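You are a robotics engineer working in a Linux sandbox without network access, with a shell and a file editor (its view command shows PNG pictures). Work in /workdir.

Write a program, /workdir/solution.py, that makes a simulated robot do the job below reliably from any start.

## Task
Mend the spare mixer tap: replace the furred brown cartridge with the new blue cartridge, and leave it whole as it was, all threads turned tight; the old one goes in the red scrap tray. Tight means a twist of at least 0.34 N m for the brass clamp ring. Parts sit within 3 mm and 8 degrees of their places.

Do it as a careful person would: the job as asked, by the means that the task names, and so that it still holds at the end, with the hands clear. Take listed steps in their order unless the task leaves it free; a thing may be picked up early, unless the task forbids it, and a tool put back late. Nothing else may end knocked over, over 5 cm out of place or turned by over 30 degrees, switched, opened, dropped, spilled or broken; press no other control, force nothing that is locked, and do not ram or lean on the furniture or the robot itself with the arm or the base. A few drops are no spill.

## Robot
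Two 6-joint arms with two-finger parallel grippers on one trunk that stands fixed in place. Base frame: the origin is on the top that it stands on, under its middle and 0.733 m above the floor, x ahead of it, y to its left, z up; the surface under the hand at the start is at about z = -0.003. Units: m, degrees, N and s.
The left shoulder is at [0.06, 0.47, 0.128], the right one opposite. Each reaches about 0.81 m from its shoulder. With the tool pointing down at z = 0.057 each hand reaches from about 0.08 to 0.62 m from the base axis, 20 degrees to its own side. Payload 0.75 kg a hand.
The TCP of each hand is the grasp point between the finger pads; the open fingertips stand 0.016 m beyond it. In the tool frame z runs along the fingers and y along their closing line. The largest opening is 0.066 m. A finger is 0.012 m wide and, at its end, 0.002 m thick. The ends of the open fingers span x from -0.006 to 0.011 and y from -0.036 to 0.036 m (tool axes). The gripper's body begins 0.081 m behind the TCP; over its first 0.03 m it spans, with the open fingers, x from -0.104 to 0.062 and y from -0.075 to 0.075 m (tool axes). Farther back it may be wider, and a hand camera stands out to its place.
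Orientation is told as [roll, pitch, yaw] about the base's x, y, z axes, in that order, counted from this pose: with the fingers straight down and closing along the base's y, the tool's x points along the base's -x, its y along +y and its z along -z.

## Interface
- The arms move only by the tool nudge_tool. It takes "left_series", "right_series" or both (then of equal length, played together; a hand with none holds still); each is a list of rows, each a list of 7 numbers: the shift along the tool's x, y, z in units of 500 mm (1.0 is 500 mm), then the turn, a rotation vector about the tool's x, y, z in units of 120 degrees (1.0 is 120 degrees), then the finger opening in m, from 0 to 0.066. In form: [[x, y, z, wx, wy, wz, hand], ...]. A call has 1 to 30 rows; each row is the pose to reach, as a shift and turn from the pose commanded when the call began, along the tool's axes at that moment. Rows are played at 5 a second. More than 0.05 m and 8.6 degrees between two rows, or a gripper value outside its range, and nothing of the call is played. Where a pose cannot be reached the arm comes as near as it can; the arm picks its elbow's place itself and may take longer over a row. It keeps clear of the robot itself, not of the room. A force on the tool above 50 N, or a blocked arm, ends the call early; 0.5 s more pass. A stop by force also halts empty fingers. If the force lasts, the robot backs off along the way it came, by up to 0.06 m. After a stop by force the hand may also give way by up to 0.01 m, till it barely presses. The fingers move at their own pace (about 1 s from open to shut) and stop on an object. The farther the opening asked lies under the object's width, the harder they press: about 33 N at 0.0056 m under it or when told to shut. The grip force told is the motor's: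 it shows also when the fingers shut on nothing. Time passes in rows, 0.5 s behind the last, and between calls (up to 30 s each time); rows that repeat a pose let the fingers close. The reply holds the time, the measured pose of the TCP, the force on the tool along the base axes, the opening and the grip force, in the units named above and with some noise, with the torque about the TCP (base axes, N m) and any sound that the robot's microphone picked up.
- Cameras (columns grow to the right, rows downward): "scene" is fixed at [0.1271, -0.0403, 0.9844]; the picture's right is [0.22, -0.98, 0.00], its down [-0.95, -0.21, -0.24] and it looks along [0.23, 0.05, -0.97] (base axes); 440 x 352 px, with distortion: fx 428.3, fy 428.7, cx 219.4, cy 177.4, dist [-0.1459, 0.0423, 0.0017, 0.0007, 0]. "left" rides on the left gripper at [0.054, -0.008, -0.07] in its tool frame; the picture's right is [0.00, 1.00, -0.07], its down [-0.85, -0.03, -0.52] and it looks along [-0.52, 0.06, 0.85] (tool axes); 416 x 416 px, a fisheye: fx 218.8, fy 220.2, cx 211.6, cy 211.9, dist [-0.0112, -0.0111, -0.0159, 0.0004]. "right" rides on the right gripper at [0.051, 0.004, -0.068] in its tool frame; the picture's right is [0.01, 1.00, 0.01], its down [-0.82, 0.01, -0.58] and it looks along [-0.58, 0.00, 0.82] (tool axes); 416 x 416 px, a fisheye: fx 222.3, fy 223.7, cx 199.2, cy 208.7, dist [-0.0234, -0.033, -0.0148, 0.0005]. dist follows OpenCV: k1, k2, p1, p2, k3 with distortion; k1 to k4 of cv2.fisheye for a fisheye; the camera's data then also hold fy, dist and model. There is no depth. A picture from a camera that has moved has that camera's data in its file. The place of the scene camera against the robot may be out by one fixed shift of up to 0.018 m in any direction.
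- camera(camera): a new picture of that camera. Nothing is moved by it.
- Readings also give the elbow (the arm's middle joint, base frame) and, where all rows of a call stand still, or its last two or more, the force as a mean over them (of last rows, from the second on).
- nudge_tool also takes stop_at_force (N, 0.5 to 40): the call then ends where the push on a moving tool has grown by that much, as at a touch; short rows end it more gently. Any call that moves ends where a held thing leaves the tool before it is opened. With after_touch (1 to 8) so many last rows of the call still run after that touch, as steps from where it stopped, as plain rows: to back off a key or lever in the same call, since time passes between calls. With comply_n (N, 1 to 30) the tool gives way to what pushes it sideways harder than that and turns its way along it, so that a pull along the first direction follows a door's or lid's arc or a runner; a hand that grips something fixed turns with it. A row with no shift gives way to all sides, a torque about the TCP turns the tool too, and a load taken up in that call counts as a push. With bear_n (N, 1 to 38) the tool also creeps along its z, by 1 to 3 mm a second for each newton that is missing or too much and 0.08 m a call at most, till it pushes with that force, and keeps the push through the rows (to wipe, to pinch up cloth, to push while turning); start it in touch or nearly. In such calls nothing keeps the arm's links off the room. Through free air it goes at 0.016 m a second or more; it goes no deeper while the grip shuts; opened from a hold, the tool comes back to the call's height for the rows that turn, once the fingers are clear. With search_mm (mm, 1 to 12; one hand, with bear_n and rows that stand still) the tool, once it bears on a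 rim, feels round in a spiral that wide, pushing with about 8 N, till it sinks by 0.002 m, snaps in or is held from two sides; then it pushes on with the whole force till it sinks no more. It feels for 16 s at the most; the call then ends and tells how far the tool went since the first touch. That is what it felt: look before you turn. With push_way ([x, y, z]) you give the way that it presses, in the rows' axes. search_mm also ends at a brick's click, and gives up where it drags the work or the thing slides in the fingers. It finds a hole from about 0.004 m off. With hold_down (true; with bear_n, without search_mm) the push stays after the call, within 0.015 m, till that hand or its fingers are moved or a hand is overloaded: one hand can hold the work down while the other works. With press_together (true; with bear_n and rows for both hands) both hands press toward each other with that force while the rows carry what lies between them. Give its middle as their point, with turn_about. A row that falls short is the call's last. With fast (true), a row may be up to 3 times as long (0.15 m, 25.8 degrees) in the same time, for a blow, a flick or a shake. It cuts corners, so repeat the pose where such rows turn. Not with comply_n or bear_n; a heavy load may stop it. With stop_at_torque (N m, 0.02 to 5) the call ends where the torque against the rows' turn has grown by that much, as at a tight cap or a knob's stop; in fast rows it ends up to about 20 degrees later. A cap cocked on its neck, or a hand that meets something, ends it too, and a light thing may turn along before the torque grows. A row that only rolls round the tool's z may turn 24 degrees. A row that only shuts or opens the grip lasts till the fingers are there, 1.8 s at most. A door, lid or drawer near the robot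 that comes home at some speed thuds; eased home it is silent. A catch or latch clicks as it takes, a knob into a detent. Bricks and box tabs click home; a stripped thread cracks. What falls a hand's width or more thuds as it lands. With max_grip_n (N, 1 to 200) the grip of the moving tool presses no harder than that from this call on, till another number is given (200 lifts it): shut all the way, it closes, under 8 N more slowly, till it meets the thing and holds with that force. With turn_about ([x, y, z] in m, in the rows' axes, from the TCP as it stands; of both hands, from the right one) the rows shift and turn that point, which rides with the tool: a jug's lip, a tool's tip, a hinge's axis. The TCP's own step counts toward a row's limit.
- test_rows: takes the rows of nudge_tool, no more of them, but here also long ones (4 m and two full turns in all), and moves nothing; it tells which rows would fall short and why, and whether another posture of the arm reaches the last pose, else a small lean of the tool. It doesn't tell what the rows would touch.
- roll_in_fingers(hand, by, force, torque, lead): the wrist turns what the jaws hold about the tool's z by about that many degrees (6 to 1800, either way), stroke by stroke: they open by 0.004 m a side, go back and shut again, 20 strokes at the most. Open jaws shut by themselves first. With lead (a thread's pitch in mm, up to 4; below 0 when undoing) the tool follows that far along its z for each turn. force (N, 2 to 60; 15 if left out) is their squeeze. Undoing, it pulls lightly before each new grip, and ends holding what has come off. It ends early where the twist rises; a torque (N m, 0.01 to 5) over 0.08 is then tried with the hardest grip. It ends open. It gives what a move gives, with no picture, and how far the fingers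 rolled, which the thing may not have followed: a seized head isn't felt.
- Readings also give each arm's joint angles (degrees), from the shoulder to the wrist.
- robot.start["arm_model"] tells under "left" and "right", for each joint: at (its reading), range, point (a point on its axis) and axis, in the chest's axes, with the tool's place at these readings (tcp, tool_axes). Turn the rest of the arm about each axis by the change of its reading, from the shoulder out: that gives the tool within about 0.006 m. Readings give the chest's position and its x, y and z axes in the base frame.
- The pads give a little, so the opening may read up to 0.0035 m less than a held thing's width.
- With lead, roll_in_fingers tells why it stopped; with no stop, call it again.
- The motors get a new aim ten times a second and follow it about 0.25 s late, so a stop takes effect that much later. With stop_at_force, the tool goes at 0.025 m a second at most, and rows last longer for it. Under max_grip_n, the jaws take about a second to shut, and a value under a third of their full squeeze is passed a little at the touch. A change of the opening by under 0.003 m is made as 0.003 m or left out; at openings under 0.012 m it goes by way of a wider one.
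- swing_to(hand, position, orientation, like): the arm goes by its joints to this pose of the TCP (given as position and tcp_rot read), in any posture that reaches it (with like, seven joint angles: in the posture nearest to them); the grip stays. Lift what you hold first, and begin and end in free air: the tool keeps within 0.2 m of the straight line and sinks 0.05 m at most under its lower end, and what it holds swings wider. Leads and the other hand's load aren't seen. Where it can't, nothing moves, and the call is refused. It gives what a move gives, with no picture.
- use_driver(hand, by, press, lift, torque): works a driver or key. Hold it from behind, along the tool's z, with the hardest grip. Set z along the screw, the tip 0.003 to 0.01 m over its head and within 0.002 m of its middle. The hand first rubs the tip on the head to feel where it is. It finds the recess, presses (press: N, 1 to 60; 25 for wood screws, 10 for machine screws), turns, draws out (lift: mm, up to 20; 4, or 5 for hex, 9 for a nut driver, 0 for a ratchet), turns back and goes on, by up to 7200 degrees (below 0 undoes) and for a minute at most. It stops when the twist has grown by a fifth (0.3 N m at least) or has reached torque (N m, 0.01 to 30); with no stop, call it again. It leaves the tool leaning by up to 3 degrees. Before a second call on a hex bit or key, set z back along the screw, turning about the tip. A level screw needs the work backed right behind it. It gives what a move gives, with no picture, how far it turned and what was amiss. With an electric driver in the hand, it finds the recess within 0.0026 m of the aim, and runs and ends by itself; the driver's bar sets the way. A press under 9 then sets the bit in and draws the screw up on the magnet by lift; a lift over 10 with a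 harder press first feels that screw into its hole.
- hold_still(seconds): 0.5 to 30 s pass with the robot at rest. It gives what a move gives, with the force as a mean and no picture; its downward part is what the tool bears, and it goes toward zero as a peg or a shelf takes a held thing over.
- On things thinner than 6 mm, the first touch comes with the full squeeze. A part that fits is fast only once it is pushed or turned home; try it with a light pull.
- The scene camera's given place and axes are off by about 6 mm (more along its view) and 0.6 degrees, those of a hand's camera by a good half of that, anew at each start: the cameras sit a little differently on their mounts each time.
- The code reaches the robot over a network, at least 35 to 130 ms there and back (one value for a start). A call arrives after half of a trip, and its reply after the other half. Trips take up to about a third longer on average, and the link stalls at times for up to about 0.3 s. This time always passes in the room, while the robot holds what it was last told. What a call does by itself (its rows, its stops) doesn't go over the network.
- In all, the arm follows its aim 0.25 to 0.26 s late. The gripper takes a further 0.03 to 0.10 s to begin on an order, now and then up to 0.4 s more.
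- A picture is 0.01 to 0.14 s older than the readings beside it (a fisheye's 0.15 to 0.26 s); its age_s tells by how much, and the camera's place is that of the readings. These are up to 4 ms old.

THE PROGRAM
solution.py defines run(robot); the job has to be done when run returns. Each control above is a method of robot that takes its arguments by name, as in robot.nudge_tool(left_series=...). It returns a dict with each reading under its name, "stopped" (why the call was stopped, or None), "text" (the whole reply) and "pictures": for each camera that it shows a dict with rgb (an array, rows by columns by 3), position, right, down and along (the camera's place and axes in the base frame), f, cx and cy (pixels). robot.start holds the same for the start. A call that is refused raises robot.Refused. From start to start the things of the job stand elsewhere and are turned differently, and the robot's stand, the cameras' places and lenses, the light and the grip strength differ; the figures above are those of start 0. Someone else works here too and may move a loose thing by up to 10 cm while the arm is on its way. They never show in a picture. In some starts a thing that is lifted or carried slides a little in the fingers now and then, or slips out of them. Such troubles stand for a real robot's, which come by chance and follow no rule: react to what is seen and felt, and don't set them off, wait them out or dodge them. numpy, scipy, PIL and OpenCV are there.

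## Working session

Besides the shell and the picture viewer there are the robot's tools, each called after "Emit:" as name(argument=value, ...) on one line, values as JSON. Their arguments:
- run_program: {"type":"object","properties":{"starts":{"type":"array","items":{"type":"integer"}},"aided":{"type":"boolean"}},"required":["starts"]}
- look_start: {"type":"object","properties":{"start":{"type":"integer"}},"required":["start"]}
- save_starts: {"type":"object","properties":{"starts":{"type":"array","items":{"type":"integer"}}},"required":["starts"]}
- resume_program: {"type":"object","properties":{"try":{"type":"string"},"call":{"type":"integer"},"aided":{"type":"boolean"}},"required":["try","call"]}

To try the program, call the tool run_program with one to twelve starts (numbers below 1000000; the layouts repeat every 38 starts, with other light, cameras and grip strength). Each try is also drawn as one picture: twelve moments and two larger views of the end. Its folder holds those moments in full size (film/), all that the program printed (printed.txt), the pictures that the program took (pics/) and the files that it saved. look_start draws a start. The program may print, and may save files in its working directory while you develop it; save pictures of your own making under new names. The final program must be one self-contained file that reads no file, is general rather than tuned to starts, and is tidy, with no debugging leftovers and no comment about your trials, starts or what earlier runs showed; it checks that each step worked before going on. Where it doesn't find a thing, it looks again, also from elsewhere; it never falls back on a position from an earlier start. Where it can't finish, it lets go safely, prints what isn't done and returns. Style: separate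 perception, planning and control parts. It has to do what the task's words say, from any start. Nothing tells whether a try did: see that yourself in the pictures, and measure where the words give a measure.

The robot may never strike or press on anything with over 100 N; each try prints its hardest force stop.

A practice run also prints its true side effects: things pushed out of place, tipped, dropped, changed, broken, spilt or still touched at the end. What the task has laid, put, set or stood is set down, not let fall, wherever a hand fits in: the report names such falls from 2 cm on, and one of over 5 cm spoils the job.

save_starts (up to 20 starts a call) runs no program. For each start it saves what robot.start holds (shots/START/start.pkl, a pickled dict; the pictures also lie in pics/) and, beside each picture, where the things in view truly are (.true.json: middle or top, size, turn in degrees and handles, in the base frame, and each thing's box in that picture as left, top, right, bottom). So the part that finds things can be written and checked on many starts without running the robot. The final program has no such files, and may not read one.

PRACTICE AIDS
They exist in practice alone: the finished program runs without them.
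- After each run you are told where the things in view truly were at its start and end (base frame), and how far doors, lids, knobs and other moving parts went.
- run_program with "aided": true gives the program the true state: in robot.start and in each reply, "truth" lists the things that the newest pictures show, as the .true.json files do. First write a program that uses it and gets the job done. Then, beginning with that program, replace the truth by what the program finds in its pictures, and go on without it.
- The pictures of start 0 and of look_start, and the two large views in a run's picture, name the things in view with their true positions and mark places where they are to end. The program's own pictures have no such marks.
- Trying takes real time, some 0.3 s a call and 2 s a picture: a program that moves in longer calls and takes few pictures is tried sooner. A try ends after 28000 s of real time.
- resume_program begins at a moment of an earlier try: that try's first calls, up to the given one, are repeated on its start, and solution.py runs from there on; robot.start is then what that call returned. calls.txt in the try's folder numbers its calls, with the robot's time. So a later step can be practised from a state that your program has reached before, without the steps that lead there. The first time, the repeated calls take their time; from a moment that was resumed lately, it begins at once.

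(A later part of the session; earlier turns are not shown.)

Emit:
run_program(starts=[103,104,106,107,108,110,111,112], aided=true)

```text
start 103: the program ran to its end; ended at 2040 s after 1550 calls; force stops 0; side effects: none; picture: runs/043_start103/film.png
truly, at the start (base frame, m): new blue cartridge middle [0.378, 0.203, 0.039], turned -167.0 degrees; chrome cover middle [0.337, 0.024, 0.102], turned -108.0 degrees; tap lever middle [0.307, 0.034, 0.142], turned -108.0 degrees; red scrap tray top [0.368, -0.167, 0.009], turned 88.0 degrees; spare mixer tap middle [0.308, 0.034, 0.051], turned -108.0 degrees; mixer work board middle [0.31, 0.055, 0.001], turned -99.0 degrees; red scrap tray middle [0.368, -0.167, 0.017], turned 88.0 degrees; mixer tap leaflet middle [0.596, -0.035, 0.127], turned -98.0 degrees
truly, at the end (base frame, m): chrome cover middle [0.336, 0.024, 0.102], turned -106.0 degrees; tap lever middle [0.306, 0.034, 0.142], turned -108.0 degrees; furred brown cartridge middle [0.365, -0.164, 0.043], turned -44.0 degrees; red scrap tray top [0.368, -0.167, 0.009], turned 88.0 degrees; red scrap tray middle [0.368, -0.167, 0.017], turned 88.0 degrees; blue pyjama top middle [0.464, 0.596, 0.032], its own corners (two of the hem, then the upper outer ends) [[0.457, 0.517, 0.002], [0.46, 0.59, 0.002], [0.569, 0.63, 0.002], [0.38, 0.554, 0.002]], the middle of its top edge [0.5, 0.676, 0.005], 21% lying open; pyjama basket middle [0.473, 0.592, 0.041], turned -9.0 degrees; mixer work board middle [0.31, 0.055, 0.001], turned -99.0 degrees; spare mixer tap middle [0.308, 0.034, 0.051], turned -108.0 degrees
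Note: lever let fall.
Note: new cartridge let fall.
The cartridge is replaced and the tap is whole again.

start 104: the program ran to its end; ended at 1905 s after 1480 calls; force stops 0; side effects: none; picture: runs/043_start104/film.png
truly, at the start (base frame, m): new blue cartridge middle [0.289, 0.103, 0.034], turned -11.0 degrees; chrome cover middle [0.304, -0.1, 0.094], turned -97.0 degrees; tap lever middle [0.274, -0.096, 0.132], turned -97.0 degrees; red scrap tray top [0.315, -0.307, 0.006], turned 80.0 degrees; spare mixer tap middle [0.275, -0.096, 0.045], turned -97.0 degrees; mixer work board middle [0.272, -0.074, -0.002], turned -98.0 degrees; red scrap tray middle [0.315, -0.307, 0.013], turned 80.0 degrees; mixer tap leaflet middle [0.566, -0.053, 0.134], turned -96.0 degrees
truly, at the end (base frame, m): new blue cartridge middle [0.304, -0.098, 0.101], turned -97.0 degrees; brass clamp ring middle [0.304, -0.098, 0.093], turned -33.0 degrees; chrome cover middle [0.304, -0.098, 0.094], turned -98.0 degrees; tap lever middle [0.275, -0.094, 0.132], turned -98.0 degrees; furred brown cartridge middle [0.313, -0.306, 0.038], turned 39.0 degrees; red scrap tray top [0.315, -0.304, 0.006], turned 80.0 degrees; red scrap tray middle [0.315, -0.304, 0.013], turned 80.0 degrees; blue pyjama top middle [0.422, 0.468, 0.029], its own corners (two of the hem, then the upper outer ends) [[0.415, 0.389, -0.001], [0.417, 0.462, -0.001], [0.526, 0.503, -0.001], [0.338, 0.425, -0.001]], the middle of its top edge [0.457, 0.548, 0.003], 21% lying open; pyjama basket middle [0.431, 0.464, 0.034], turned -8.0 degrees; spare mixer tap middle [0.276, -0.095, 0.045], turned -97.0 degrees; mixer work board middle [0.273, -0.071, -0.002], turned -98.0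 degrees
Note: clamp ring let fall.
Note: old cartridge let fall.
The cartridge is replaced and the tap is whole again.

start 106: the program ran to its end; ended at 2094 s after 1477 calls; force stops 0; side effects: none; picture: runs/043_start106/film.png
truly, at the start (base frame, m): new blue cartridge middle [0.433, 0.104, 0.037], turned 73.0 degrees; chrome cover middle [0.342, -0.128, 0.102], turned -103.0 degrees; tap lever middle [0.311, -0.12, 0.143], turned -103.0 degrees; red scrap tray top [0.331, -0.321, 0.007], turned 65.0 degrees; blue pyjama top middle [0.454, 0.452, 0.029], its own corners (two of the hem, then the upper outer ends) [[0.449, 0.373, -0.001], [0.45, 0.445, -0.001], [0.558, 0.488, -0.002], [0.371, 0.407, -0.002]], the middle of its top edge [0.488, 0.532, 0.002], 21% lying open; pyjama basket middle [0.463, 0.447, 0.036], turned -7.0 degrees; red scrap tray middle [0.331, -0.321, 0.014], turned 65.0 degrees; spare mixer tap middle [0.312, -0.121, 0.049], turned -103.0 degrees; mixer tap leaflet middle [0.608, -0.168, 0.131], turned -96.0 degrees; mixer work board middle [0.315, -0.093, -0.002], turned -97.0 degrees
truly, at the end (base frame, m): new blue cartridge middle [0.344, -0.127, 0.11], turned 75.0 degrees; brass clamp ring middle [0.345, -0.128, 0.102], turned -34.0 degrees; chrome cover middle [0.345, -0.128, 0.102], turned -133.0 degrees; tap lever middle [0.313, -0.12, 0.143], turned -104.0 degrees; furred brown cartridge middle [0.334, -0.309, 0.041], turned -60.0 degrees; red scrap tray top [0.331, -0.322, 0.007], turned 65.0 degrees; red scrap tray middle [0.331, -0.322, 0.014], turned 65.0 degrees; blue pyjama top middle [0.454, 0.452, 0.029], its own corners (two of the hem, then the upper outer ends) [[0.449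, 0.373, -0.001], [0.45, 0.445, -0.001], [0.558, 0.488, -0.002], [0.371, 0.407, -0.002]], the middle of its top edge [0.488, 0.532, 0.002], 21% lying open; pyjama basket middle [0.463, 0.447, 0.036], turned -7.0 degrees; spare mixer tap middle [0.314, -0.121, 0.049], turned -103.0 degrees; mixer work board middle [0.315, -0.093, -0.002], turned -97.0 degrees
Note: lever let fall.
Note: clamp ring let fall.
The cartridge is replaced and the tap is whole again.

start 107: the program ran to its end; ended at 2007 s after 1528 calls; force stops 1, the hardest at 50 N; side effects: none; picture: runs/043_start107/film.png
truly, at the start (base frame, m): new blue cartridge middle [0.488, 0.084, 0.033], turned -102.0 degrees; chrome cover middle [0.376, 0.061, 0.095], turned -109.0 degrees; tap lever middle [0.346, 0.071, 0.134], turned -109.0 degrees; red scrap tray top [0.371, -0.141, 0.004], turned 68.0 degrees; spare mixer tap middle [0.347, 0.07, 0.045], turned -109.0 degrees; red scrap tray middle [0.371, -0.141, 0.012], turned 68.0 degrees; mixer work board middle [0.348, 0.087, -0.004], turned -102.0 degrees; mixer tap leaflet middle [0.611, -0.062, 0.117], turned -100.0 degrees
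truly, at the end (base frame, m): chrome cover middle [0.375, 0.062, 0.095], turned 95.0 degrees; tap lever middle [0.346, 0.072, 0.134], turned -109.0 degrees; furred brown cartridge middle [0.371, -0.143, 0.037], turned -122.0 degrees; red scrap tray top [0.371, -0.141, 0.004], turned 68.0 degrees; red scrap tray middle [0.371, -0.141, 0.012], turned 68.0 degrees; spare mixer tap middle [0.347, 0.071, 0.045], turned -109.0 degrees; mixer work board middle [0.348, 0.087, -0.004], turned -102.0 degrees
Note: cover let fall.
Note: clamp ring let fall.
The cartridge is replaced and the tap is whole again.

start 108: the program ran to its end; ended at 2409 s after 1329 calls; force stops 0; side effects: none; picture: runs/043_start108/film.png
truly, at the start (base frame, m): new blue cartridge middle [0.378, 0.132, 0.036], turned -130.0 degrees; chrome cover middle [0.309, 0.011, 0.095], turned -91.0 degrees; tap lever middle [0.279, 0.011, 0.133], turned -91.0 degrees; red scrap tray top [0.31, -0.249, 0.008], turned 65.0 degrees; spare mixer tap middle [0.28, 0.011, 0.047], turned -91.0 degrees; mixer work board middle [0.276, -0.004, 0.0], turned -100.0 degrees; red scrap tray middle [0.31, -0.249, 0.016], turned 65.0 degrees; mixer tap leaflet middle [0.555, -0.088, 0.134], turned -103.0 degrees
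truly, at the end (base frame, m): new blue cartridge middle [0.423, 0.12, 0.018], turned -109.0 degrees; brass clamp ring middle [0.387, 0.127, 0.027], turned -160.0 degrees; chrome cover middle [0.267, 0.214, 0.021], turned -90.0 degrees; tap lever middle [0.277, 0.141, 0.019], turned -91.0 degrees; furred brown cartridge middle [0.309, 0.01, 0.103], turned -91.0 degrees; red scrap tray top [0.31, -0.25, 0.008], turned 65.0 degrees; red scrap tray middle [0.31, -0.25, 0.016], turned 65.0 degrees; blue pyjama top middle [0.441, 0.537, 0.03], its own corners (two of the hem, then the upper outer ends) [[0.431, 0.458, 0.001], [0.436, 0.53, 0.001], [0.546, 0.568, 0.0], [0.355, 0.496, 0.0]], the middle of its top edge [0.478, 0.615, 0.004], 20% lying open; pyjama basket middle [0.449, 0.532, 0.038], turned -10.0 degrees; spare mixer tap middle [0.28, 0.01, 0.047], turned -91.0 degrees; mixer tap leaflet middle [0.555, -0.088, 0.134], turned -103.0 degrees
Note: lever let fall.
DROP lever at [-34.9 128.4 116.3] y2.0 t91.8 
Note: lever dropped.
Note: clamp ring let fall.
DROP clamp ring at [ 24.9 156.3 135. ] y47.4 t78.7 
Note: clamp ring dropped.
DROP clamp ring at [ 28.5 105.  153.6] y-95.5 t91.3 
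Note: clamp ring dropped.
DROP clamp ring at [ 29.9 431.3  54.3] y167.1 t92.3 
Note: clamp ring dropped.
Stopped because the clamp ring could not be set down. Not done: lay the clamp ring aside, put the old cartridge in the tray, put i

start 110: the program ran to its end; ended at 2644 s after 2297 calls; force stops 5, the hardest at 50 N; side effects: none; picture: runs/043_start110/film.png
truly, at the start (base frame, m): new blue cartridge middle [0.303, 0.155, 0.038], turned 27.0 degrees; chrome cover middle [0.325, -0.008, 0.105], turned -104.0 degrees; tap lever middle [0.292, 0.0, 0.148], turned -104.0 degrees; red scrap tray top [0.333, -0.214, 0.005], turned 87.0 degrees; spare mixer tap middle [0.293, -0.001, 0.05], turned -104.0 degrees; mixer work board middle [0.292, 0.008, -0.003], turned -96.0 degrees; red scrap tray middle [0.333, -0.214, 0.012], turned 87.0 degrees; mixer tap leaflet middle [0.572, 0.042, 0.121], turned -99.0 degrees
truly, at the end (base frame, m): new blue cartridge middle [0.324, -0.009, 0.113], turned 76.0 degrees; brass clamp ring middle [0.325, -0.009, 0.105], turned -58.0 degrees; chrome cover middle [0.325, -0.009, 0.105], turned -97.0 degrees; tap lever middle [0.292, 0.0, 0.148], turned -105.0 degrees; furred brown cartridge middle [0.329, -0.215, 0.042], turned -92.0 degrees; red scrap tray top [0.333, -0.215, 0.005], turned 87.0 degrees; red scrap tray middle [0.333, -0.215, 0.012], turned 87.0 degrees; blue pyjama top middle [0.418, 0.556, 0.028], its own corners (two of the hem, then the upper outer ends) [[0.414, 0.477, -0.002], [0.413, 0.55, -0.002], [0.52, 0.596, -0.003], [0.336, 0.509, -0.003]], the middle of its top edge [0.449, 0.638, 0.001], 21% lying open; pyjama basket middle [0.427, 0.552, 0.035], turned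 -6.0 degrees
Note: clamp ring let fall.
Note: old cartridge let fall.
The cartridge is replaced and the tap is whole again.

start 111: the program ran to its end; ended at 2516 s after 2026 calls; force stops 3, the hardest at 50 N; side effects: none; picture: runs/043_start111/film.png
truly, at the start (base frame, m): new blue cartridge middle [0.395, 0.168, 0.039], turned -100.0 degrees; chrome cover middle [0.305, 0.045, 0.106], turned -92.0 degrees; tap lever middle [0.271, 0.046, 0.149], turned -92.0 degrees; red scrap tray top [0.348, -0.182, 0.007], turned 78.0 degrees; spare mixer tap middle [0.273, 0.046, 0.051], turned -92.0 degrees; red scrap tray middle [0.348, -0.182, 0.014], turned 78.0 degrees; mixer work board middle [0.276, 0.029, -0.002], turned -90.0 degrees; mixer tap leaflet middle [0.577, 0.06, 0.124], turned -93.0 degrees
truly, at the end (base frame, m): chrome cover middle [0.305, 0.044, 0.106], turned -99.0 degrees; tap lever middle [0.271, 0.044, 0.149], turned -91.0 degrees; furred brown cartridge middle [0.031, -0.116, 0.01], turned 97.0 degrees; red scrap tray top [0.251, -0.156, 0.007], turned 91.0 degrees; red scrap tray middle [0.251, -0.156, 0.014], turned 91.0 degrees; blue pyjama top middle [0.349, 0.587, 0.03], its own corners (two of the hem, then the upper outer ends) [[0.353, 0.508, -0.001], [0.346, 0.58, -0.001], [0.448, 0.636, -0.001], [0.272, 0.532, -0.001]], the middle of its top edge [0.373, 0.671, 0.003], 21% lying open; pyjama basket middle [0.359, 0.584, 0.035], turned 0.0 degrees; spare mixer tap middle [0.273, 0.045, 0.051], turned -92.0 degrees; mixer work board middle [0.277, 0.028, -0.002], turned -90.0 degrees
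Note: clamp ring let fall.
Note: new cartridge let fall.
Stopped because the old cartridge was not found. Not done: see that the old cartridge is still in the tray, take the hands away.

start 112: the program ran to its end; ended at 1201 s after 825 calls; force stops 0; side effects: none; picture: runs/043_start112/film.png
truly, at the start (base frame, m): new blue cartridge middle [0.347, 0.223, 0.037], turned -19.0 degrees; chrome cover middle [0.356, 0.064, 0.095], turned -95.0 degrees; tap lever middle [0.327, 0.067, 0.133], turned -95.0 degrees; red scrap tray top [0.421, -0.128, 0.009], turned 100.0 degrees; spare mixer tap middle [0.328, 0.067, 0.047], turned -95.0 degrees; red scrap tray middle [0.421, -0.128, 0.015], turned 100.0 degrees; mixer work board middle [0.333, 0.054, 0.001], turned -79.0 degrees; mixer tap leaflet middle [0.603, 0.079, 0.125], turned -84.0 degrees
truly, at the end (base frame, m): new blue cartridge middle [0.323, 0.261, 0.019], turned 31.0 degrees; brass clamp ring middle [0.357, 0.064, 0.095], turned -95.0 degrees; chrome cover middle [0.433, 0.18, 0.03], turned -75.0 degrees; tap lever middle [0.245, 0.205, 0.02], turned -61.0 degrees; furred brown cartridge middle [0.357, 0.064, 0.102], turned -95.0 degrees; red scrap tray top [0.422, -0.128, 0.009], turned 100.0 degrees; blue pyjama top middle [0.299, 0.615, 0.032], its own corners (two of the hem, then the upper outer ends) [[0.318, 0.538, 0.002], [0.297, 0.608, 0.002], [0.387, 0.682, 0.001], [0.234, 0.547, 0.001]], the middle of its top edge [0.306, 0.702, 0.005], 21% lying open; pyjama basket middle [0.309, 0.614, 0.041], turned 11.0 degrees; red scrap tray middle [0.422, -0.128, 0.015], turned 100.0 degrees; spare mixer tap middle [0.328, 0.067, 0.047], turned -95.0 degrees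; mixer work board middle [0.333, 0.054, 0.001], turned -79.0 degrees
Note: cover let fall.
Stopped because the cover could not be brought to its place. Not done: take off the cover, undo the clamp ring, lay the clamp ring
```

```bash
cd /workdir && ls && wc -l src/*.py && cat rec.sh sec.sh mk.sh && ls -d */ | head -50
```

```text
dev
drops.py
dropset.py
ed.py
fset.py
lib.py
lv.py
mk.sh
mont.py
pics
plot.py
rec.sh
rs.py
runs
sec.sh
shots
shp.py
solution.py
src
src_v1
src_v2
src_v3
src_v4
start0
sw.py
t1.py
t10.py
t11.py
t12.py
t13.py
t14.py
t15.py
t16.py
t17.py
t18.py
t19.py
t2.py
t20.py
t21.py
t22.py
t23.py
t24.py
t3.py
t4.py
t5.py
t6.py
t7.py
t8.py
t9.py
tl.py
v
   283 src/a_model.py
   147 src/b_view.py
   279 src/c_scene.py
   239 src/d_parts.py
   164 src/e_plan.py
   203 src/f_hand.py
   535 src/g_job.py
   170 src/z_debug.py
  2020 total
#!/bin/bash
# rec.sh RUN START [width]: the recovery lines of a debug log
grep "^==\| X \|FALLEN\|ONTAP\|changed\|PICK\|PLACE\|grip \|still.*False\|!!\|DROP\|Stopped\|SHORT\|Trace" /workdir/runs/$(printf %03d $1)_start$2/dbg.txt | sed 's/  */ /g; s/\[ /[/g' | cut -c1-${3:-170}
#!/bin/bash
# sec.sh RUN START 'section text' [width]: print one step of a debug log
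awk -v k="$3" '/^==/{on=index($0,k)>0} on' /workdir/runs/$(printf %03d $1)_start$2/dbg.txt | grep -v "^   tray None\|standing new cartridge None" | sed 's/  */ /g; s/\[ /[/g' | cut -c1-${4:-230}
#!/bin/bash
# mk.sh [d [stop-step]] : build solution.py, with the debugging wrapper if asked
cd /workdir; cat src/[a-y]_*.py > solution.py
if [ "$1" = d ]; then cat src/z_debug.py >> solution.py; [ -n "$2" ] && echo "_STOP = '$2'" >> solution.py; fi
python -c "import solution"
dev/
pics/
runs/
shots/
src/
src_v1/
src_v2/
src_v3/
src_v4/
start0/
v/
```

```bash
cd /workdir && cat src/g_job.py
```

```text
# ======================================================================================
# The job
# ======================================================================================

TRIES = 4
SURVEY_HEIGHT = 0.225
SEARCH_HEIGHT = 0.2
STROKE = 240
FIRM_TWIST, ENOUGH_TWIST = 0.62, 0.5      # N m at the wrist, of which its own friction takes about 0.1
RISE_PER_STROKE = 1 * MM
# Offsets at which a part is offered to the tap: x and y in mm, and the lever's yaw.
SEARCH_PATTERN = [(0, 0, 0), (0, 0, -3), (0, 0, 3), (1, 0, 0), (-1, 0, 0), (0, 1, 0), (0, -1, 0), (2, 0, -5),
                  (-2, 0, 5), (1.3, 1.3, 2), (-1.3, -1.3, -2), (1.3, -1.3, -2), (-1.3, 1.3, 2)]


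class Job:
    def __init__(self, robot):
        self.left, self.right = self.hands = Hand(robot, "left"), Hand(robot, "right")
        self.scene = self.maps = self.worker = self.active = None

    def steps(self):
        return [("look over the work", self.look_over),
                ("take off the lever", lambda: self.carry(self.worker, LEVER, self.park)),
                ("take off the cover", lambda: self.carry(self.worker, COVER, self.park)),
                ("undo the clamp ring", self.undo_ring),
                ("lay the clamp ring aside", lambda: self.carry(self.worker, RING, self.park)),
                ("put the old cartridge in the tray", lambda: self.carry(self.right, OLD, self.scrap)),
                ("put in the new cartridge", lambda: self.carry(self.left, NEW, self.fit)),
                ("turn the new cartridge onto its key", self.key_cartridge),
                ("screw on the clamp ring", self.clamp_cartridge),
                ("put on the cover", lambda: self.carry(self.worker, COVER, self.fit)),
                ("put on the lever", lambda: self.carry(self.worker, LEVER, self.fit)),
                ("see that the old cartridge is still in the tray", lambda: self.carry(self.right, OLD, self.scrap)),
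                ("take the hands away", lambda: self.use(None))]

    # ---- Looking and getting about

    def look_over(self):
        """Find the tap, the board, the tray and the new cartridge, and map the ground for later searches."""
        shots, sightings = [], []
        for hand in self.hands:
            hand.relax()
            self.rest(hand)
        for hand in self.hands:
            self.use(hand)
            shots += self.take_survey_pictures(hand, sightings)
        scene = self.scene = survey(shots)
        for view, *_ in shots:
            self.update_loose_things(view)
        self.worker = self.hands_near(scene.tap.p)[0]
        for _ in range(2):
            self.maps = [ground_map(scene.without(NEW), view) for view in self.tour()]
            if scene.tray and NEW in scene.loose:
                return
        raise Failure(f"the {'new cartridge' if scene.tray else 'scrap tray'} was not found")

    def take_survey_pictures(self, hand, sightings):
        """Aim the camera at the tap from several sides, homing in on where it has been sighted."""
        shots, mounts = [], []
        for k, (aside, roll) in enumerate([(0, 0), (0.09, 0), (0, -100), (0, 100), (-0.09, 0)] * 3):
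            target = np.median(sightings, axis=0) if sightings else np.array([0.32, (0, 0.12, -0.12)[k % 3], 0])
            hand.move(viewpoint(hand.arm, target, SURVEY_HEIGHT, aside, roll))
            view = hand.picture()
            mounts.append(hand.mount.gap(calibrate_mount(view, hand.mount, hand.width)))
            middle = register(view)
            if middle is not None:
                sightings.append(middle)
                if flat_length(middle - target) < 50 * MM:
                    shots.append((view, hand.arm, hand.joints))
            if len(shots) == 5:
                hand.mount = hand.mount.moved(*np.median(mounts, axis=0).reshape(2, 3))
                return [(*shot, hand.mount) for shot in shots]
        raise Failure("the tap was not found")

    def look(self, hand):
        """Take a picture and correct from it where the hand is and how its part sits in it."""
        view = hand.picture()
        if hand.held:
            hand.in_hand = measure_held(view, hand.held, self.scene.scale, hand.pose, hand.in_hand)[0] or hand.in_hand
            view.hidden |= view.cover(self.scene.placed(hand.held.pieces, hand.part_pose), 3)
        track(self.scene, view)
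        hand.arm.learn(hand.joints, view.pose @ hand.mount.inverse)
        return view

    def look_at(self, place, slant=0):
        """Look at a place with the nearer hand, from above or slantwise from one side."""
        hand, height = self.hands_near(place)[0], self.scene.level + SEARCH_HEIGHT - place[2]
        self.go_over(hand, viewpoint(hand.arm, place, height, height * np.tan(np.radians(slant))))
        view = self.look(hand)
        self.update_loose_things(view)
        return view

    def tour(self):
        return [self.look_at(place) for place in lookouts(self.scene)]

    def update_loose_things(self, view):
        scene = self.scene
        scene.tray, scene.tray_sides = find_tray(scene, view) or (scene.tray, scene.tray_sides)
        if NEW not in [*scene.fitted, self.left.held, self.right.held]:
            pose = find_new_cartridge(scene, view)
            if pose:
                scene.loose[NEW] = pose

    def still_there(self, view, part):
        """Tells whether a loose part shows near its known pose, and corrects that."""
        known = self.scene.loose[part]
        fits = [refit(self.scene, view, part, known)]
        if fits[0][1] < CLEARLY_SEEN:
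            fits.append(refit(self.scene, view, part, known, 6))
        pose = best_fit(fits, JUST_SEEN if known.tilt < 10 else FAINTLY_SEEN)[0]
        self.scene.loose[part] = pose or known
        return bool(pose)

    def search(self, part):
        """The pose of a lost part, on the tap or where the ground has changed, or None."""
        scene, overview = self.scene, self.tour()

        def views_of(place):
            return [self.look_at(place, slant) for slant in (-20, 20)]

        def nearest(place):
            return sorted(overview, key=lambda view: flat_length(view.pose.p - place))[:2]

        for other, pose in scene.without(part).loose.items():
            if not any(self.still_there(view, other) for view in nearest(pose.p)):
                scene.forget(other)
        fits = [find_fallen(scene.without(part), views_of(place) + nearest(place), part, place)
                for place in changed_places(scene.without(part), self.maps, overview)[:4]]
        if all(other.entry < part.entry for other in scene.fitted):
            fits.append(find_on_tap(scene, views_of(scene.on_axis(part.entry).p), part))
        return best_fit(fits, FAINTLY_SEEN)[0]

    def seek(self, part):
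        """Make sure where a part is that is not known to sit on the tap."""
        scene = self.scene
        if part in scene.loose and self.still_there(self.look_at(scene.loose[part].p), part):
            return
        pose = self.search(part) or self.search(part)
        scene.forget(part)
        if pose is None:
            raise Failure(f"the {part.name} was not found")
        if flat_length(pose.p - scene.tap.p) < 15 * MM and pose.p[2] > scene.on_axis(part.seat / 2).p[2]:
            scene.fitted[part] = scene.on_axis(part.seat).inverse @ pose
        else:
            scene.loose[part] = pose

    def hands_near(self, place):
        return sorted(self.hands, key=lambda hand: hand.arm.bearing(place)[0])

    def rest(self, hand):
        hand.move(Pose(tool_axes(-30 * hand.outward), [0.27, 0.36 * hand.outward, 0.29]))

    def use(self, hand):
        """Clear the work of the other hand."""
        if self.active not in (None, hand):
            self.rise(self.active)
            self.rest(self.active)
        self.active = hand

    def lifted(self, hand, pose, extra=0):
        """The pose above this one at which the fingers and their part pass over everything."""
        if hand.held and 180 - hand.in_hand.tilt > EASY_LEAN + 5:
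            extra = 45 * MM
        height = max(0, travel_level(self.scene) + extra - pose(hand.tip)[2]) if self.scene else 0
        if height > 0.25 * hand.arm.bearing(pose.p)[0] and within_reach(hand.arm, pose.raised(height)):
            return pose.raised(height)
        return hand.over(pose, height)

    def rise(self, hand, extra=0):
        above = self.lifted(hand, hand.pose, extra)
        if hand.height_above(above) < -4 * MM:
            hand.move(above)

    def go_over(self, hand, pose):
        self.use(hand)
        self.rise(hand)
        hand.move(self.lifted(hand, pose))

    def line_up(self, hand, goal):
        """Hover over a goal on the tap; the goal is a function, as each picture may shift it."""
        for _ in range(3):
            aimed = goal()
            self.go_over(hand, aimed)
            self.look(hand)
            if np.linalg.norm(goal().p - aimed.p) < 4 * MM:
                break
        hand.settle(goal(), 1 * MM)

    def let_go(self, hand, part):
        """Open the fingers and draw them up off a part."""
        hand.set_fingers(opening_for(self.scene, part))
        hand.slide(hand.pose.raised((part.height - part.tips) * self.scene.scale), 7 * MM, force=15)

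    def back_off(self, mishap):
        """Open the fingers that have lost a part and lift them over wherever it may stand."""
        print(f"Note: {mishap}.")
        self.active.set_fingers(FULL_OPENING)
        self.rise(self.active, 50 * MM)

    def inspect(self, hand, part):
        """Correct how a part sits on the tap from a picture; tells whether it was seen."""
        scene = self.scene
        shape, doubt = part, (0.5, 0.5, 3, 0.7, 0.7, 5 if part is LEVER else 0)
        if part in (OLD, NEW):
            shape, doubt = SUNK, (0.7, 0.7, 5, 1.5, 1.5, 12)
        view, seat = self.look(hand), scene.on_axis(part.seat)
        pose, share = fit_outline([view], shape, scene.scale, seat @ scene.fitted[part], doubt)
        if share > JUST_SEEN:
            scene.fitted[part] = seat.inverse @ pose
        return share > JUST_SEEN

    def height_of(self, part):
        """The nominal height at which a part sits on the tap."""
        return part.seat + self.scene.fitted[part].p[2] / self.scene.scale

    # ---- Taking and setting down

    def reach_round(self, hand, part, height, yaw, lean=0):
        """Bring the open fingers down on both sides of a part on the tap; tells whether they got there."""
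        def goal():
            return grasp_pose(self.scene, part, self.scene.on_axis(height).p, yaw, lean)

        hand.set_fingers(FULL_OPENING)
        self.line_up(hand, goal)
        for above in (part.height - part.tips + 6 * MM, 0):
            if not hand.slide(goal().raised(above * self.scene.scale), 5 * MM, force=8):
                return False
            self.look(hand)
            hand.settle(goal(), 0.6 * MM)
        return True

    def lift_off(self, hand):
        """Draw the held part gently up off the tap; tells whether it came."""
        part = hand.held
        offset = self.scene.fitted.pop(part)
        if not hand.slide(hand.pose.raised(part.entry - part.seat), 3 * MM, force=7 if part is RING else 12):
            self.scene.fitted[part] = offset
            return False
        hand.slide(self.lifted(hand, hand.pose), 5 * MM, force=15)
        self.look(hand)
        return True

    def take_from_tap(self, hand, part):
        """Work a part loose by short hard pulls, with a fresh grip for each, and lift it off, if it is there."""
        scene, height, misses = self.scene, self.height_of(part), 0
        yaw, lean = tap_grasp(scene, hand.arm, part)
        reached = self.reach_round(hand, part, height, yaw, lean)
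        for _ in range(3 * TRIES):
            if not reached or misses == TRIES:
                self.let_go(hand, part)
                self.rise(hand)
                return scene.forget(part)
            if part in (OLD, NEW):
                self.inspect(hand, part)
            if hand.grip(part, scene.scale):
                hand.take_over(part, scene.on_axis(part.seat) @ scene.fitted[part])
                hand.slide(hand.pose.raised(5 * MM), 3 * MM, force=45)
                if self.lift_off(hand):
                    return
                hand.press(1)
            else:
                misses += 1
            hand.set_fingers(FULL_OPENING)
            self.look(hand)
            hand.home_in(grasp_pose(scene, part, scene.on_axis(height + misses * 2.5 * MM).p, yaw, lean))
        raise Failure(f"the {part.name} does not come off")

    def take_loose(self, fitter, part):
        """Pick a loose part up, or, if it lies badly for that, bring it a step nearer to standing free."""
        pose = self.scene.loose[part]
        for purpose in (FIT, STAND_UP, LAY_DOWN, SHIFT):
            for hand in [fitter] if purpose == FIT else self.hands_near(pose.p):
                grasp = best_grasp(self.scene, hand.arm, part, pose, purpose)
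                if grasp:
                    if self.pick_up(hand, part, grasp) and purpose != FIT:
                        self.park(hand, fitter)
                    return
        raise Failure(f"the {part.name} lies where no hand can take it")

    def pick_up(self, hand, part, grasp):
        """Shut the fingers on a loose part, watching it on the way; tells whether they hold it."""
        scene = self.scene

        def goal():
            return scene.loose[part] @ grasp

        hand.set_fingers(opening_for(scene, part))
        self.go_over(hand, goal())
        if not self.still_there(self.look(hand), part):
            return False
        close = hand.over(goal(), scene.body(part, scene.loose[part])[:, 2].max() + 15 * MM - goal()(hand.tip)[2])
        if scene.board_margin(close.p) > 0:
            hand.move(close)
        else:
            hand.move(hand.over(goal(), 90 * MM))
            hand.slide(close, 5 * MM, force=8)
        if not self.still_there(self.look(hand), part):
            return False
        hand.settle(goal(), 1 * MM)
        if hand.slide(goal(), 5 * MM, force=8) or hand.height_above(goal()) < 7 * MM:
            view = self.look(hand)
            if self.still_there(view, part):
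                hand.home_in(goal())
                if hand.grip(part, scene.scale):
                    pose = scene.loose.pop(part)
                    hand.take_over(part, with_slot_known(view, scene.scale, pose) if part is NEW else pose)
                    return True
        self.let_go(hand, part)
        return False

    def set_down(self, hand, place):
        """Lower the held part onto a place and let go, if it gets there; tells whether it did."""
        scene, part = self.scene, hand.held
        hand.move(hand.over(place @ hand.in_hand.inverse, 30 * MM))
        self.look(hand)
        goal = place @ hand.in_hand.inverse
        hand.settle(goal, 3 * MM)
        hand.slide(goal.raised(-18 * MM), 3 * MM)
        if abs(hand.height_above(goal)) > 14 * MM:
            self.rise(hand)
            return False
        scene.loose[part] = scene.at_rest(part, hand.part_pose, 45)
        self.let_go(hand, part)
        return True

    def park(self, hand, fitter=None):
        """Set the held part down on the board; tells whether it is then seen there."""
        scene, part = self.scene, hand.held
        for _ in range(TRIES):
            place = parking_place(scene, hand.arm, part, hand.in_hand, (fitter or hand).arm)
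            self.go_over(hand, place @ hand.in_hand.inverse)
            self.update_loose_things(self.look(hand))
            if is_free(scene, part, place) and self.set_down(hand, place):
                return self.still_there(self.look(hand), part)
        raise Failure(f"the {part.name} could not be set down")

    def scrap(self, hand):
        """Set the held part down in the tray; tells whether it is then seen there."""
        scene, part = self.scene, hand.held
        for _ in range(TRIES):
            before = scene.tray.p
            self.go_over(hand, tray_place(scene, hand.arm, hand.in_hand) @ hand.in_hand.inverse)
            self.update_loose_things(self.look(hand))
            if flat_length(scene.tray.p - before) < 10 * MM:
                return (self.set_down(hand, tray_place(scene, hand.arm, hand.in_hand))
                        and self.still_there(self.look(hand), part) and scene.in_tray(part))
        return False

    def carry(self, hand, part, deliver):
        """Take a part from wherever it is and deliver it, starting again after a mishap."""
        scene = self.scene
        for _ in range(3 * TRIES):
            try:
                if not hand.held:
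                    if part not in scene.fitted:
                        self.seek(part)
                    if part is OLD and scene.in_tray(part):
                        return
                    (self.take_from_tap if part in scene.fitted else self.take_loose)(hand, part)
                if hand.held and deliver(hand):
                    return
            except Dropped as mishap:
                self.back_off(mishap)
                scene.forget(part)
        raise Failure(f"the {part.name} could not be brought to its place")

    # ---- Work on the tap

    def fit(self, hand):
        """Lower the held part onto the tap, feeling for the way in, and press it home."""
        scene, part = self.scene, hand.held
        tool_yaw = tap_grasp(scene, hand.arm, part)[0]

        def goal(height=part.seat, offset=(0, 0, 0)):
            tool = hand.in_hand.inverse
            yaw = scene.tap.yaw + offset[2] if part is LEVER else tool_yaw - tool.yaw
            return upright(scene.tap([offset[0] * MM, offset[1] * MM, height * scene.scale]), yaw) @ tool

        self.line_up(hand, goal)
        hand.sound = None
        for offset in SEARCH_PATTERN:
            hand.slide(goal(part.entry + 8 * MM), 4 * MM, force=8)
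            self.look(hand)
            hand.settle(goal(part.entry, offset), 0.4 * MM)
            hand.slide(goal(part.seat - 5 * MM, offset), 2 * MM)
            if hand.height_above(goal(part.inside)) < 0:
                break
        else:
            return False
        if part in (COVER, LEVER):
            hand.press(40, until=lambda: hand.sound == "snap")
        if part is NEW:
            hand.press(9)
        scene.fitted[part] = scene.on_axis(part.seat).inverse @ hand.part_pose
        self.let_go(hand, part)
        self.inspect(hand, part)
        return part not in (COVER, LEVER) or hand.sound == "snap"

    def face_tap(self, hand, part, height):
        """Bring the open fingers round a part with the wrist on the tap's axis."""
        if not any(self.reach_round(hand, part, height, hand.arm.bearing(self.scene.tap.p)[1]) for _ in range(TRIES)):
            raise Failure(f"the fingers do not get round the {part.name}")

    def regrip(self, hand, part, height, angle):
        """Turn the open fingers to this angle from their middle and shut them on a part on the tap."""
        scene = self.scene
        middle = hand.arm.bearing(scene.tap.p)[1]
        hand.set_fingers(FULL_OPENING)
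        hand.roll(angle - wrap(hand.pose.yaw - middle))
        self.look(hand)
        hand.home_in(Pose(tool_axes(middle + angle), scene.on_axis(height + part.tips).p + FINGERTIPS[0, 2] * UP))
        if not hand.grip(part, scene.scale):
            raise Failure(f"the fingers did not find the {part.name}")

    def crack_ring(self, hand):
        """Loosen the held ring, bearing down so that the tap stays put."""
        for force in (12, 25, 40):
            before = self.scene.tap.yaw
            hand.press(force)
            hand.roll(24, pace=4)
            hand.relax()
            self.look(hand)
            if self.scene.tap.yaw - before < 6:
                return
            hand.roll(before - self.scene.tap.yaw, pace=4)
        raise Failure("the clamp ring does not come loose")

    def undo_ring(self):
        """Unscrew the ring stroke by stroke till it lifts off."""
        hand = self.worker
        self.face_tap(hand, RING, RING.seat + RISE_PER_STROKE)
        for stroke in range(1, 13):
            risen = min(stroke * RISE_PER_STROKE, RING_TRAVEL)
            self.regrip(hand, RING, RING.seat + risen, -STROKE / 2)
            if stroke == 1:
                self.crack_ring(hand)
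            hand.roll(STROKE)
            if risen == RING_TRAVEL:
                hand.take_over(RING, self.scene.on_axis(RING.seat + risen))
                try:
                    if self.lift_off(hand):
                        return
                except Dropped as mishap:
                    return self.back_off(mishap)
        raise Failure("the clamp ring does not come off its thread")

    def tighten_ring(self):
        """Screw the ring down till it is tight; tells whether it has then come all the way."""
        hand, force = self.worker, 5
        self.face_tap(hand, RING, RING.seat + RING_TRAVEL)
        for stroke in range(12):
            self.regrip(hand, RING, RING.seat + max(RING_TRAVEL - stroke * RISE_PER_STROKE, 2 * MM), STROKE / 2)
            before = self.scene.tap.yaw
            if stroke == 0:
                hand.press(2)
            if not hand.roll(-STROKE, pace=12 if stroke < 3 else 4, stop_at_torque=0.2):
                if self.nip_up(hand, force):
                    self.let_go(hand, RING)
                    self.inspect(hand, RING)
                    return stroke > 3 or self.height_of(RING) < RING.seat + 2 * MM
                self.look(hand)
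                if self.scene.tap.yaw < before - 3:
                    force += 10
        raise Failure("the clamp ring does not get tight")

    def clamp_cartridge(self):
        """Screw the ring on; if it binds too high up, take it off and seat the cartridge again."""
        for _ in range(2):
            self.carry(self.worker, RING, self.fit)
            if self.tighten_ring():
                return
            self.undo_ring()
            self.carry(self.worker, RING, self.park)
            self.key_cartridge()
        raise Failure("the clamp ring does not go all the way down")

    def nip_up(self, hand, force):
        """Turn the held ring on by small steps, bearing down; tells whether it became tight."""
        hand.press(force)
        twists = []
        while len(twists) < 10 and max(twists, default=0) < FIRM_TWIST:
            hand.roll(-1.5)
            twists.append(hand.twist)
        return max(twists) >= FIRM_TWIST or sorted(twists)[-3] >= ENOUGH_TWIST

    def key_cartridge(self):
        """Turn the new cartridge till its slot lies over the key in the bore, and press it home."""
        hand, fitted = self.worker, self.scene.fitted
        self.face_tap(hand, SUNK, self.height_of(NEW))
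        self.inspect(hand, NEW)
        for aim in (0, 0, 4, -4, 90, 90, 94, 86, 0, 8, -8):
            angle = wrap(aim - fitted[NEW].yaw, 180)
            if abs(angle) > 1.5:
                self.regrip(hand, SUNK, self.height_of(NEW), -angle)
                hand.roll(angle, pace=6)
                hand.set_fingers(FULL_OPENING)
                fitted[NEW] = upright(fitted[NEW].p, fitted[NEW].yaw + angle)
                self.inspect(hand, NEW)
                if abs(wrap(aim - fitted[NEW].yaw, 180)) > 2.5 and abs(angle) > 10:
                    continue
            self.regrip(hand, COLLAR, self.height_of(NEW), 0)
            hand.press(34)
            hand.set_fingers(FULL_OPENING)
            fitted[NEW] = upright(KEY_HEIGHT / 2 * UP, fitted[NEW].yaw)
            if self.inspect(hand, NEW) and fitted[NEW].p[2] < 0.6 * KEY_HEIGHT:
                return self.let_go(hand, SUNK)
        raise Failure("the new cartridge does not find its key")

    def give_up(self, troubles):
        """Put down whatever is held and take the hands away, as far as these troubles allow."""
        hand = self.active or self.left
        with suppress(*troubles):
            if hand.held and hand.held not in self.scene.fitted:
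                self.park(hand)
        with suppress(*troubles):
            if hand.held:
                hand.slide(hand.pose.raised(-0.3), 4 * MM)
        with suppress(*troubles):
            hand.set_fingers(FULL_OPENING)
            self.use(None)


def run(robot):
    job, troubles = Job(robot), (Failure, robot.Refused)
    steps = job.steps()
    for done, (_, step) in enumerate(steps):
        try:
            step()
        except troubles as trouble:
            print(f"Stopped because {trouble}. Not done: {', '.join(name for name, _ in steps[done:])}.")
            job.give_up(troubles)
            return
    print("The cartridge is replaced and the tap is whole again.")
```

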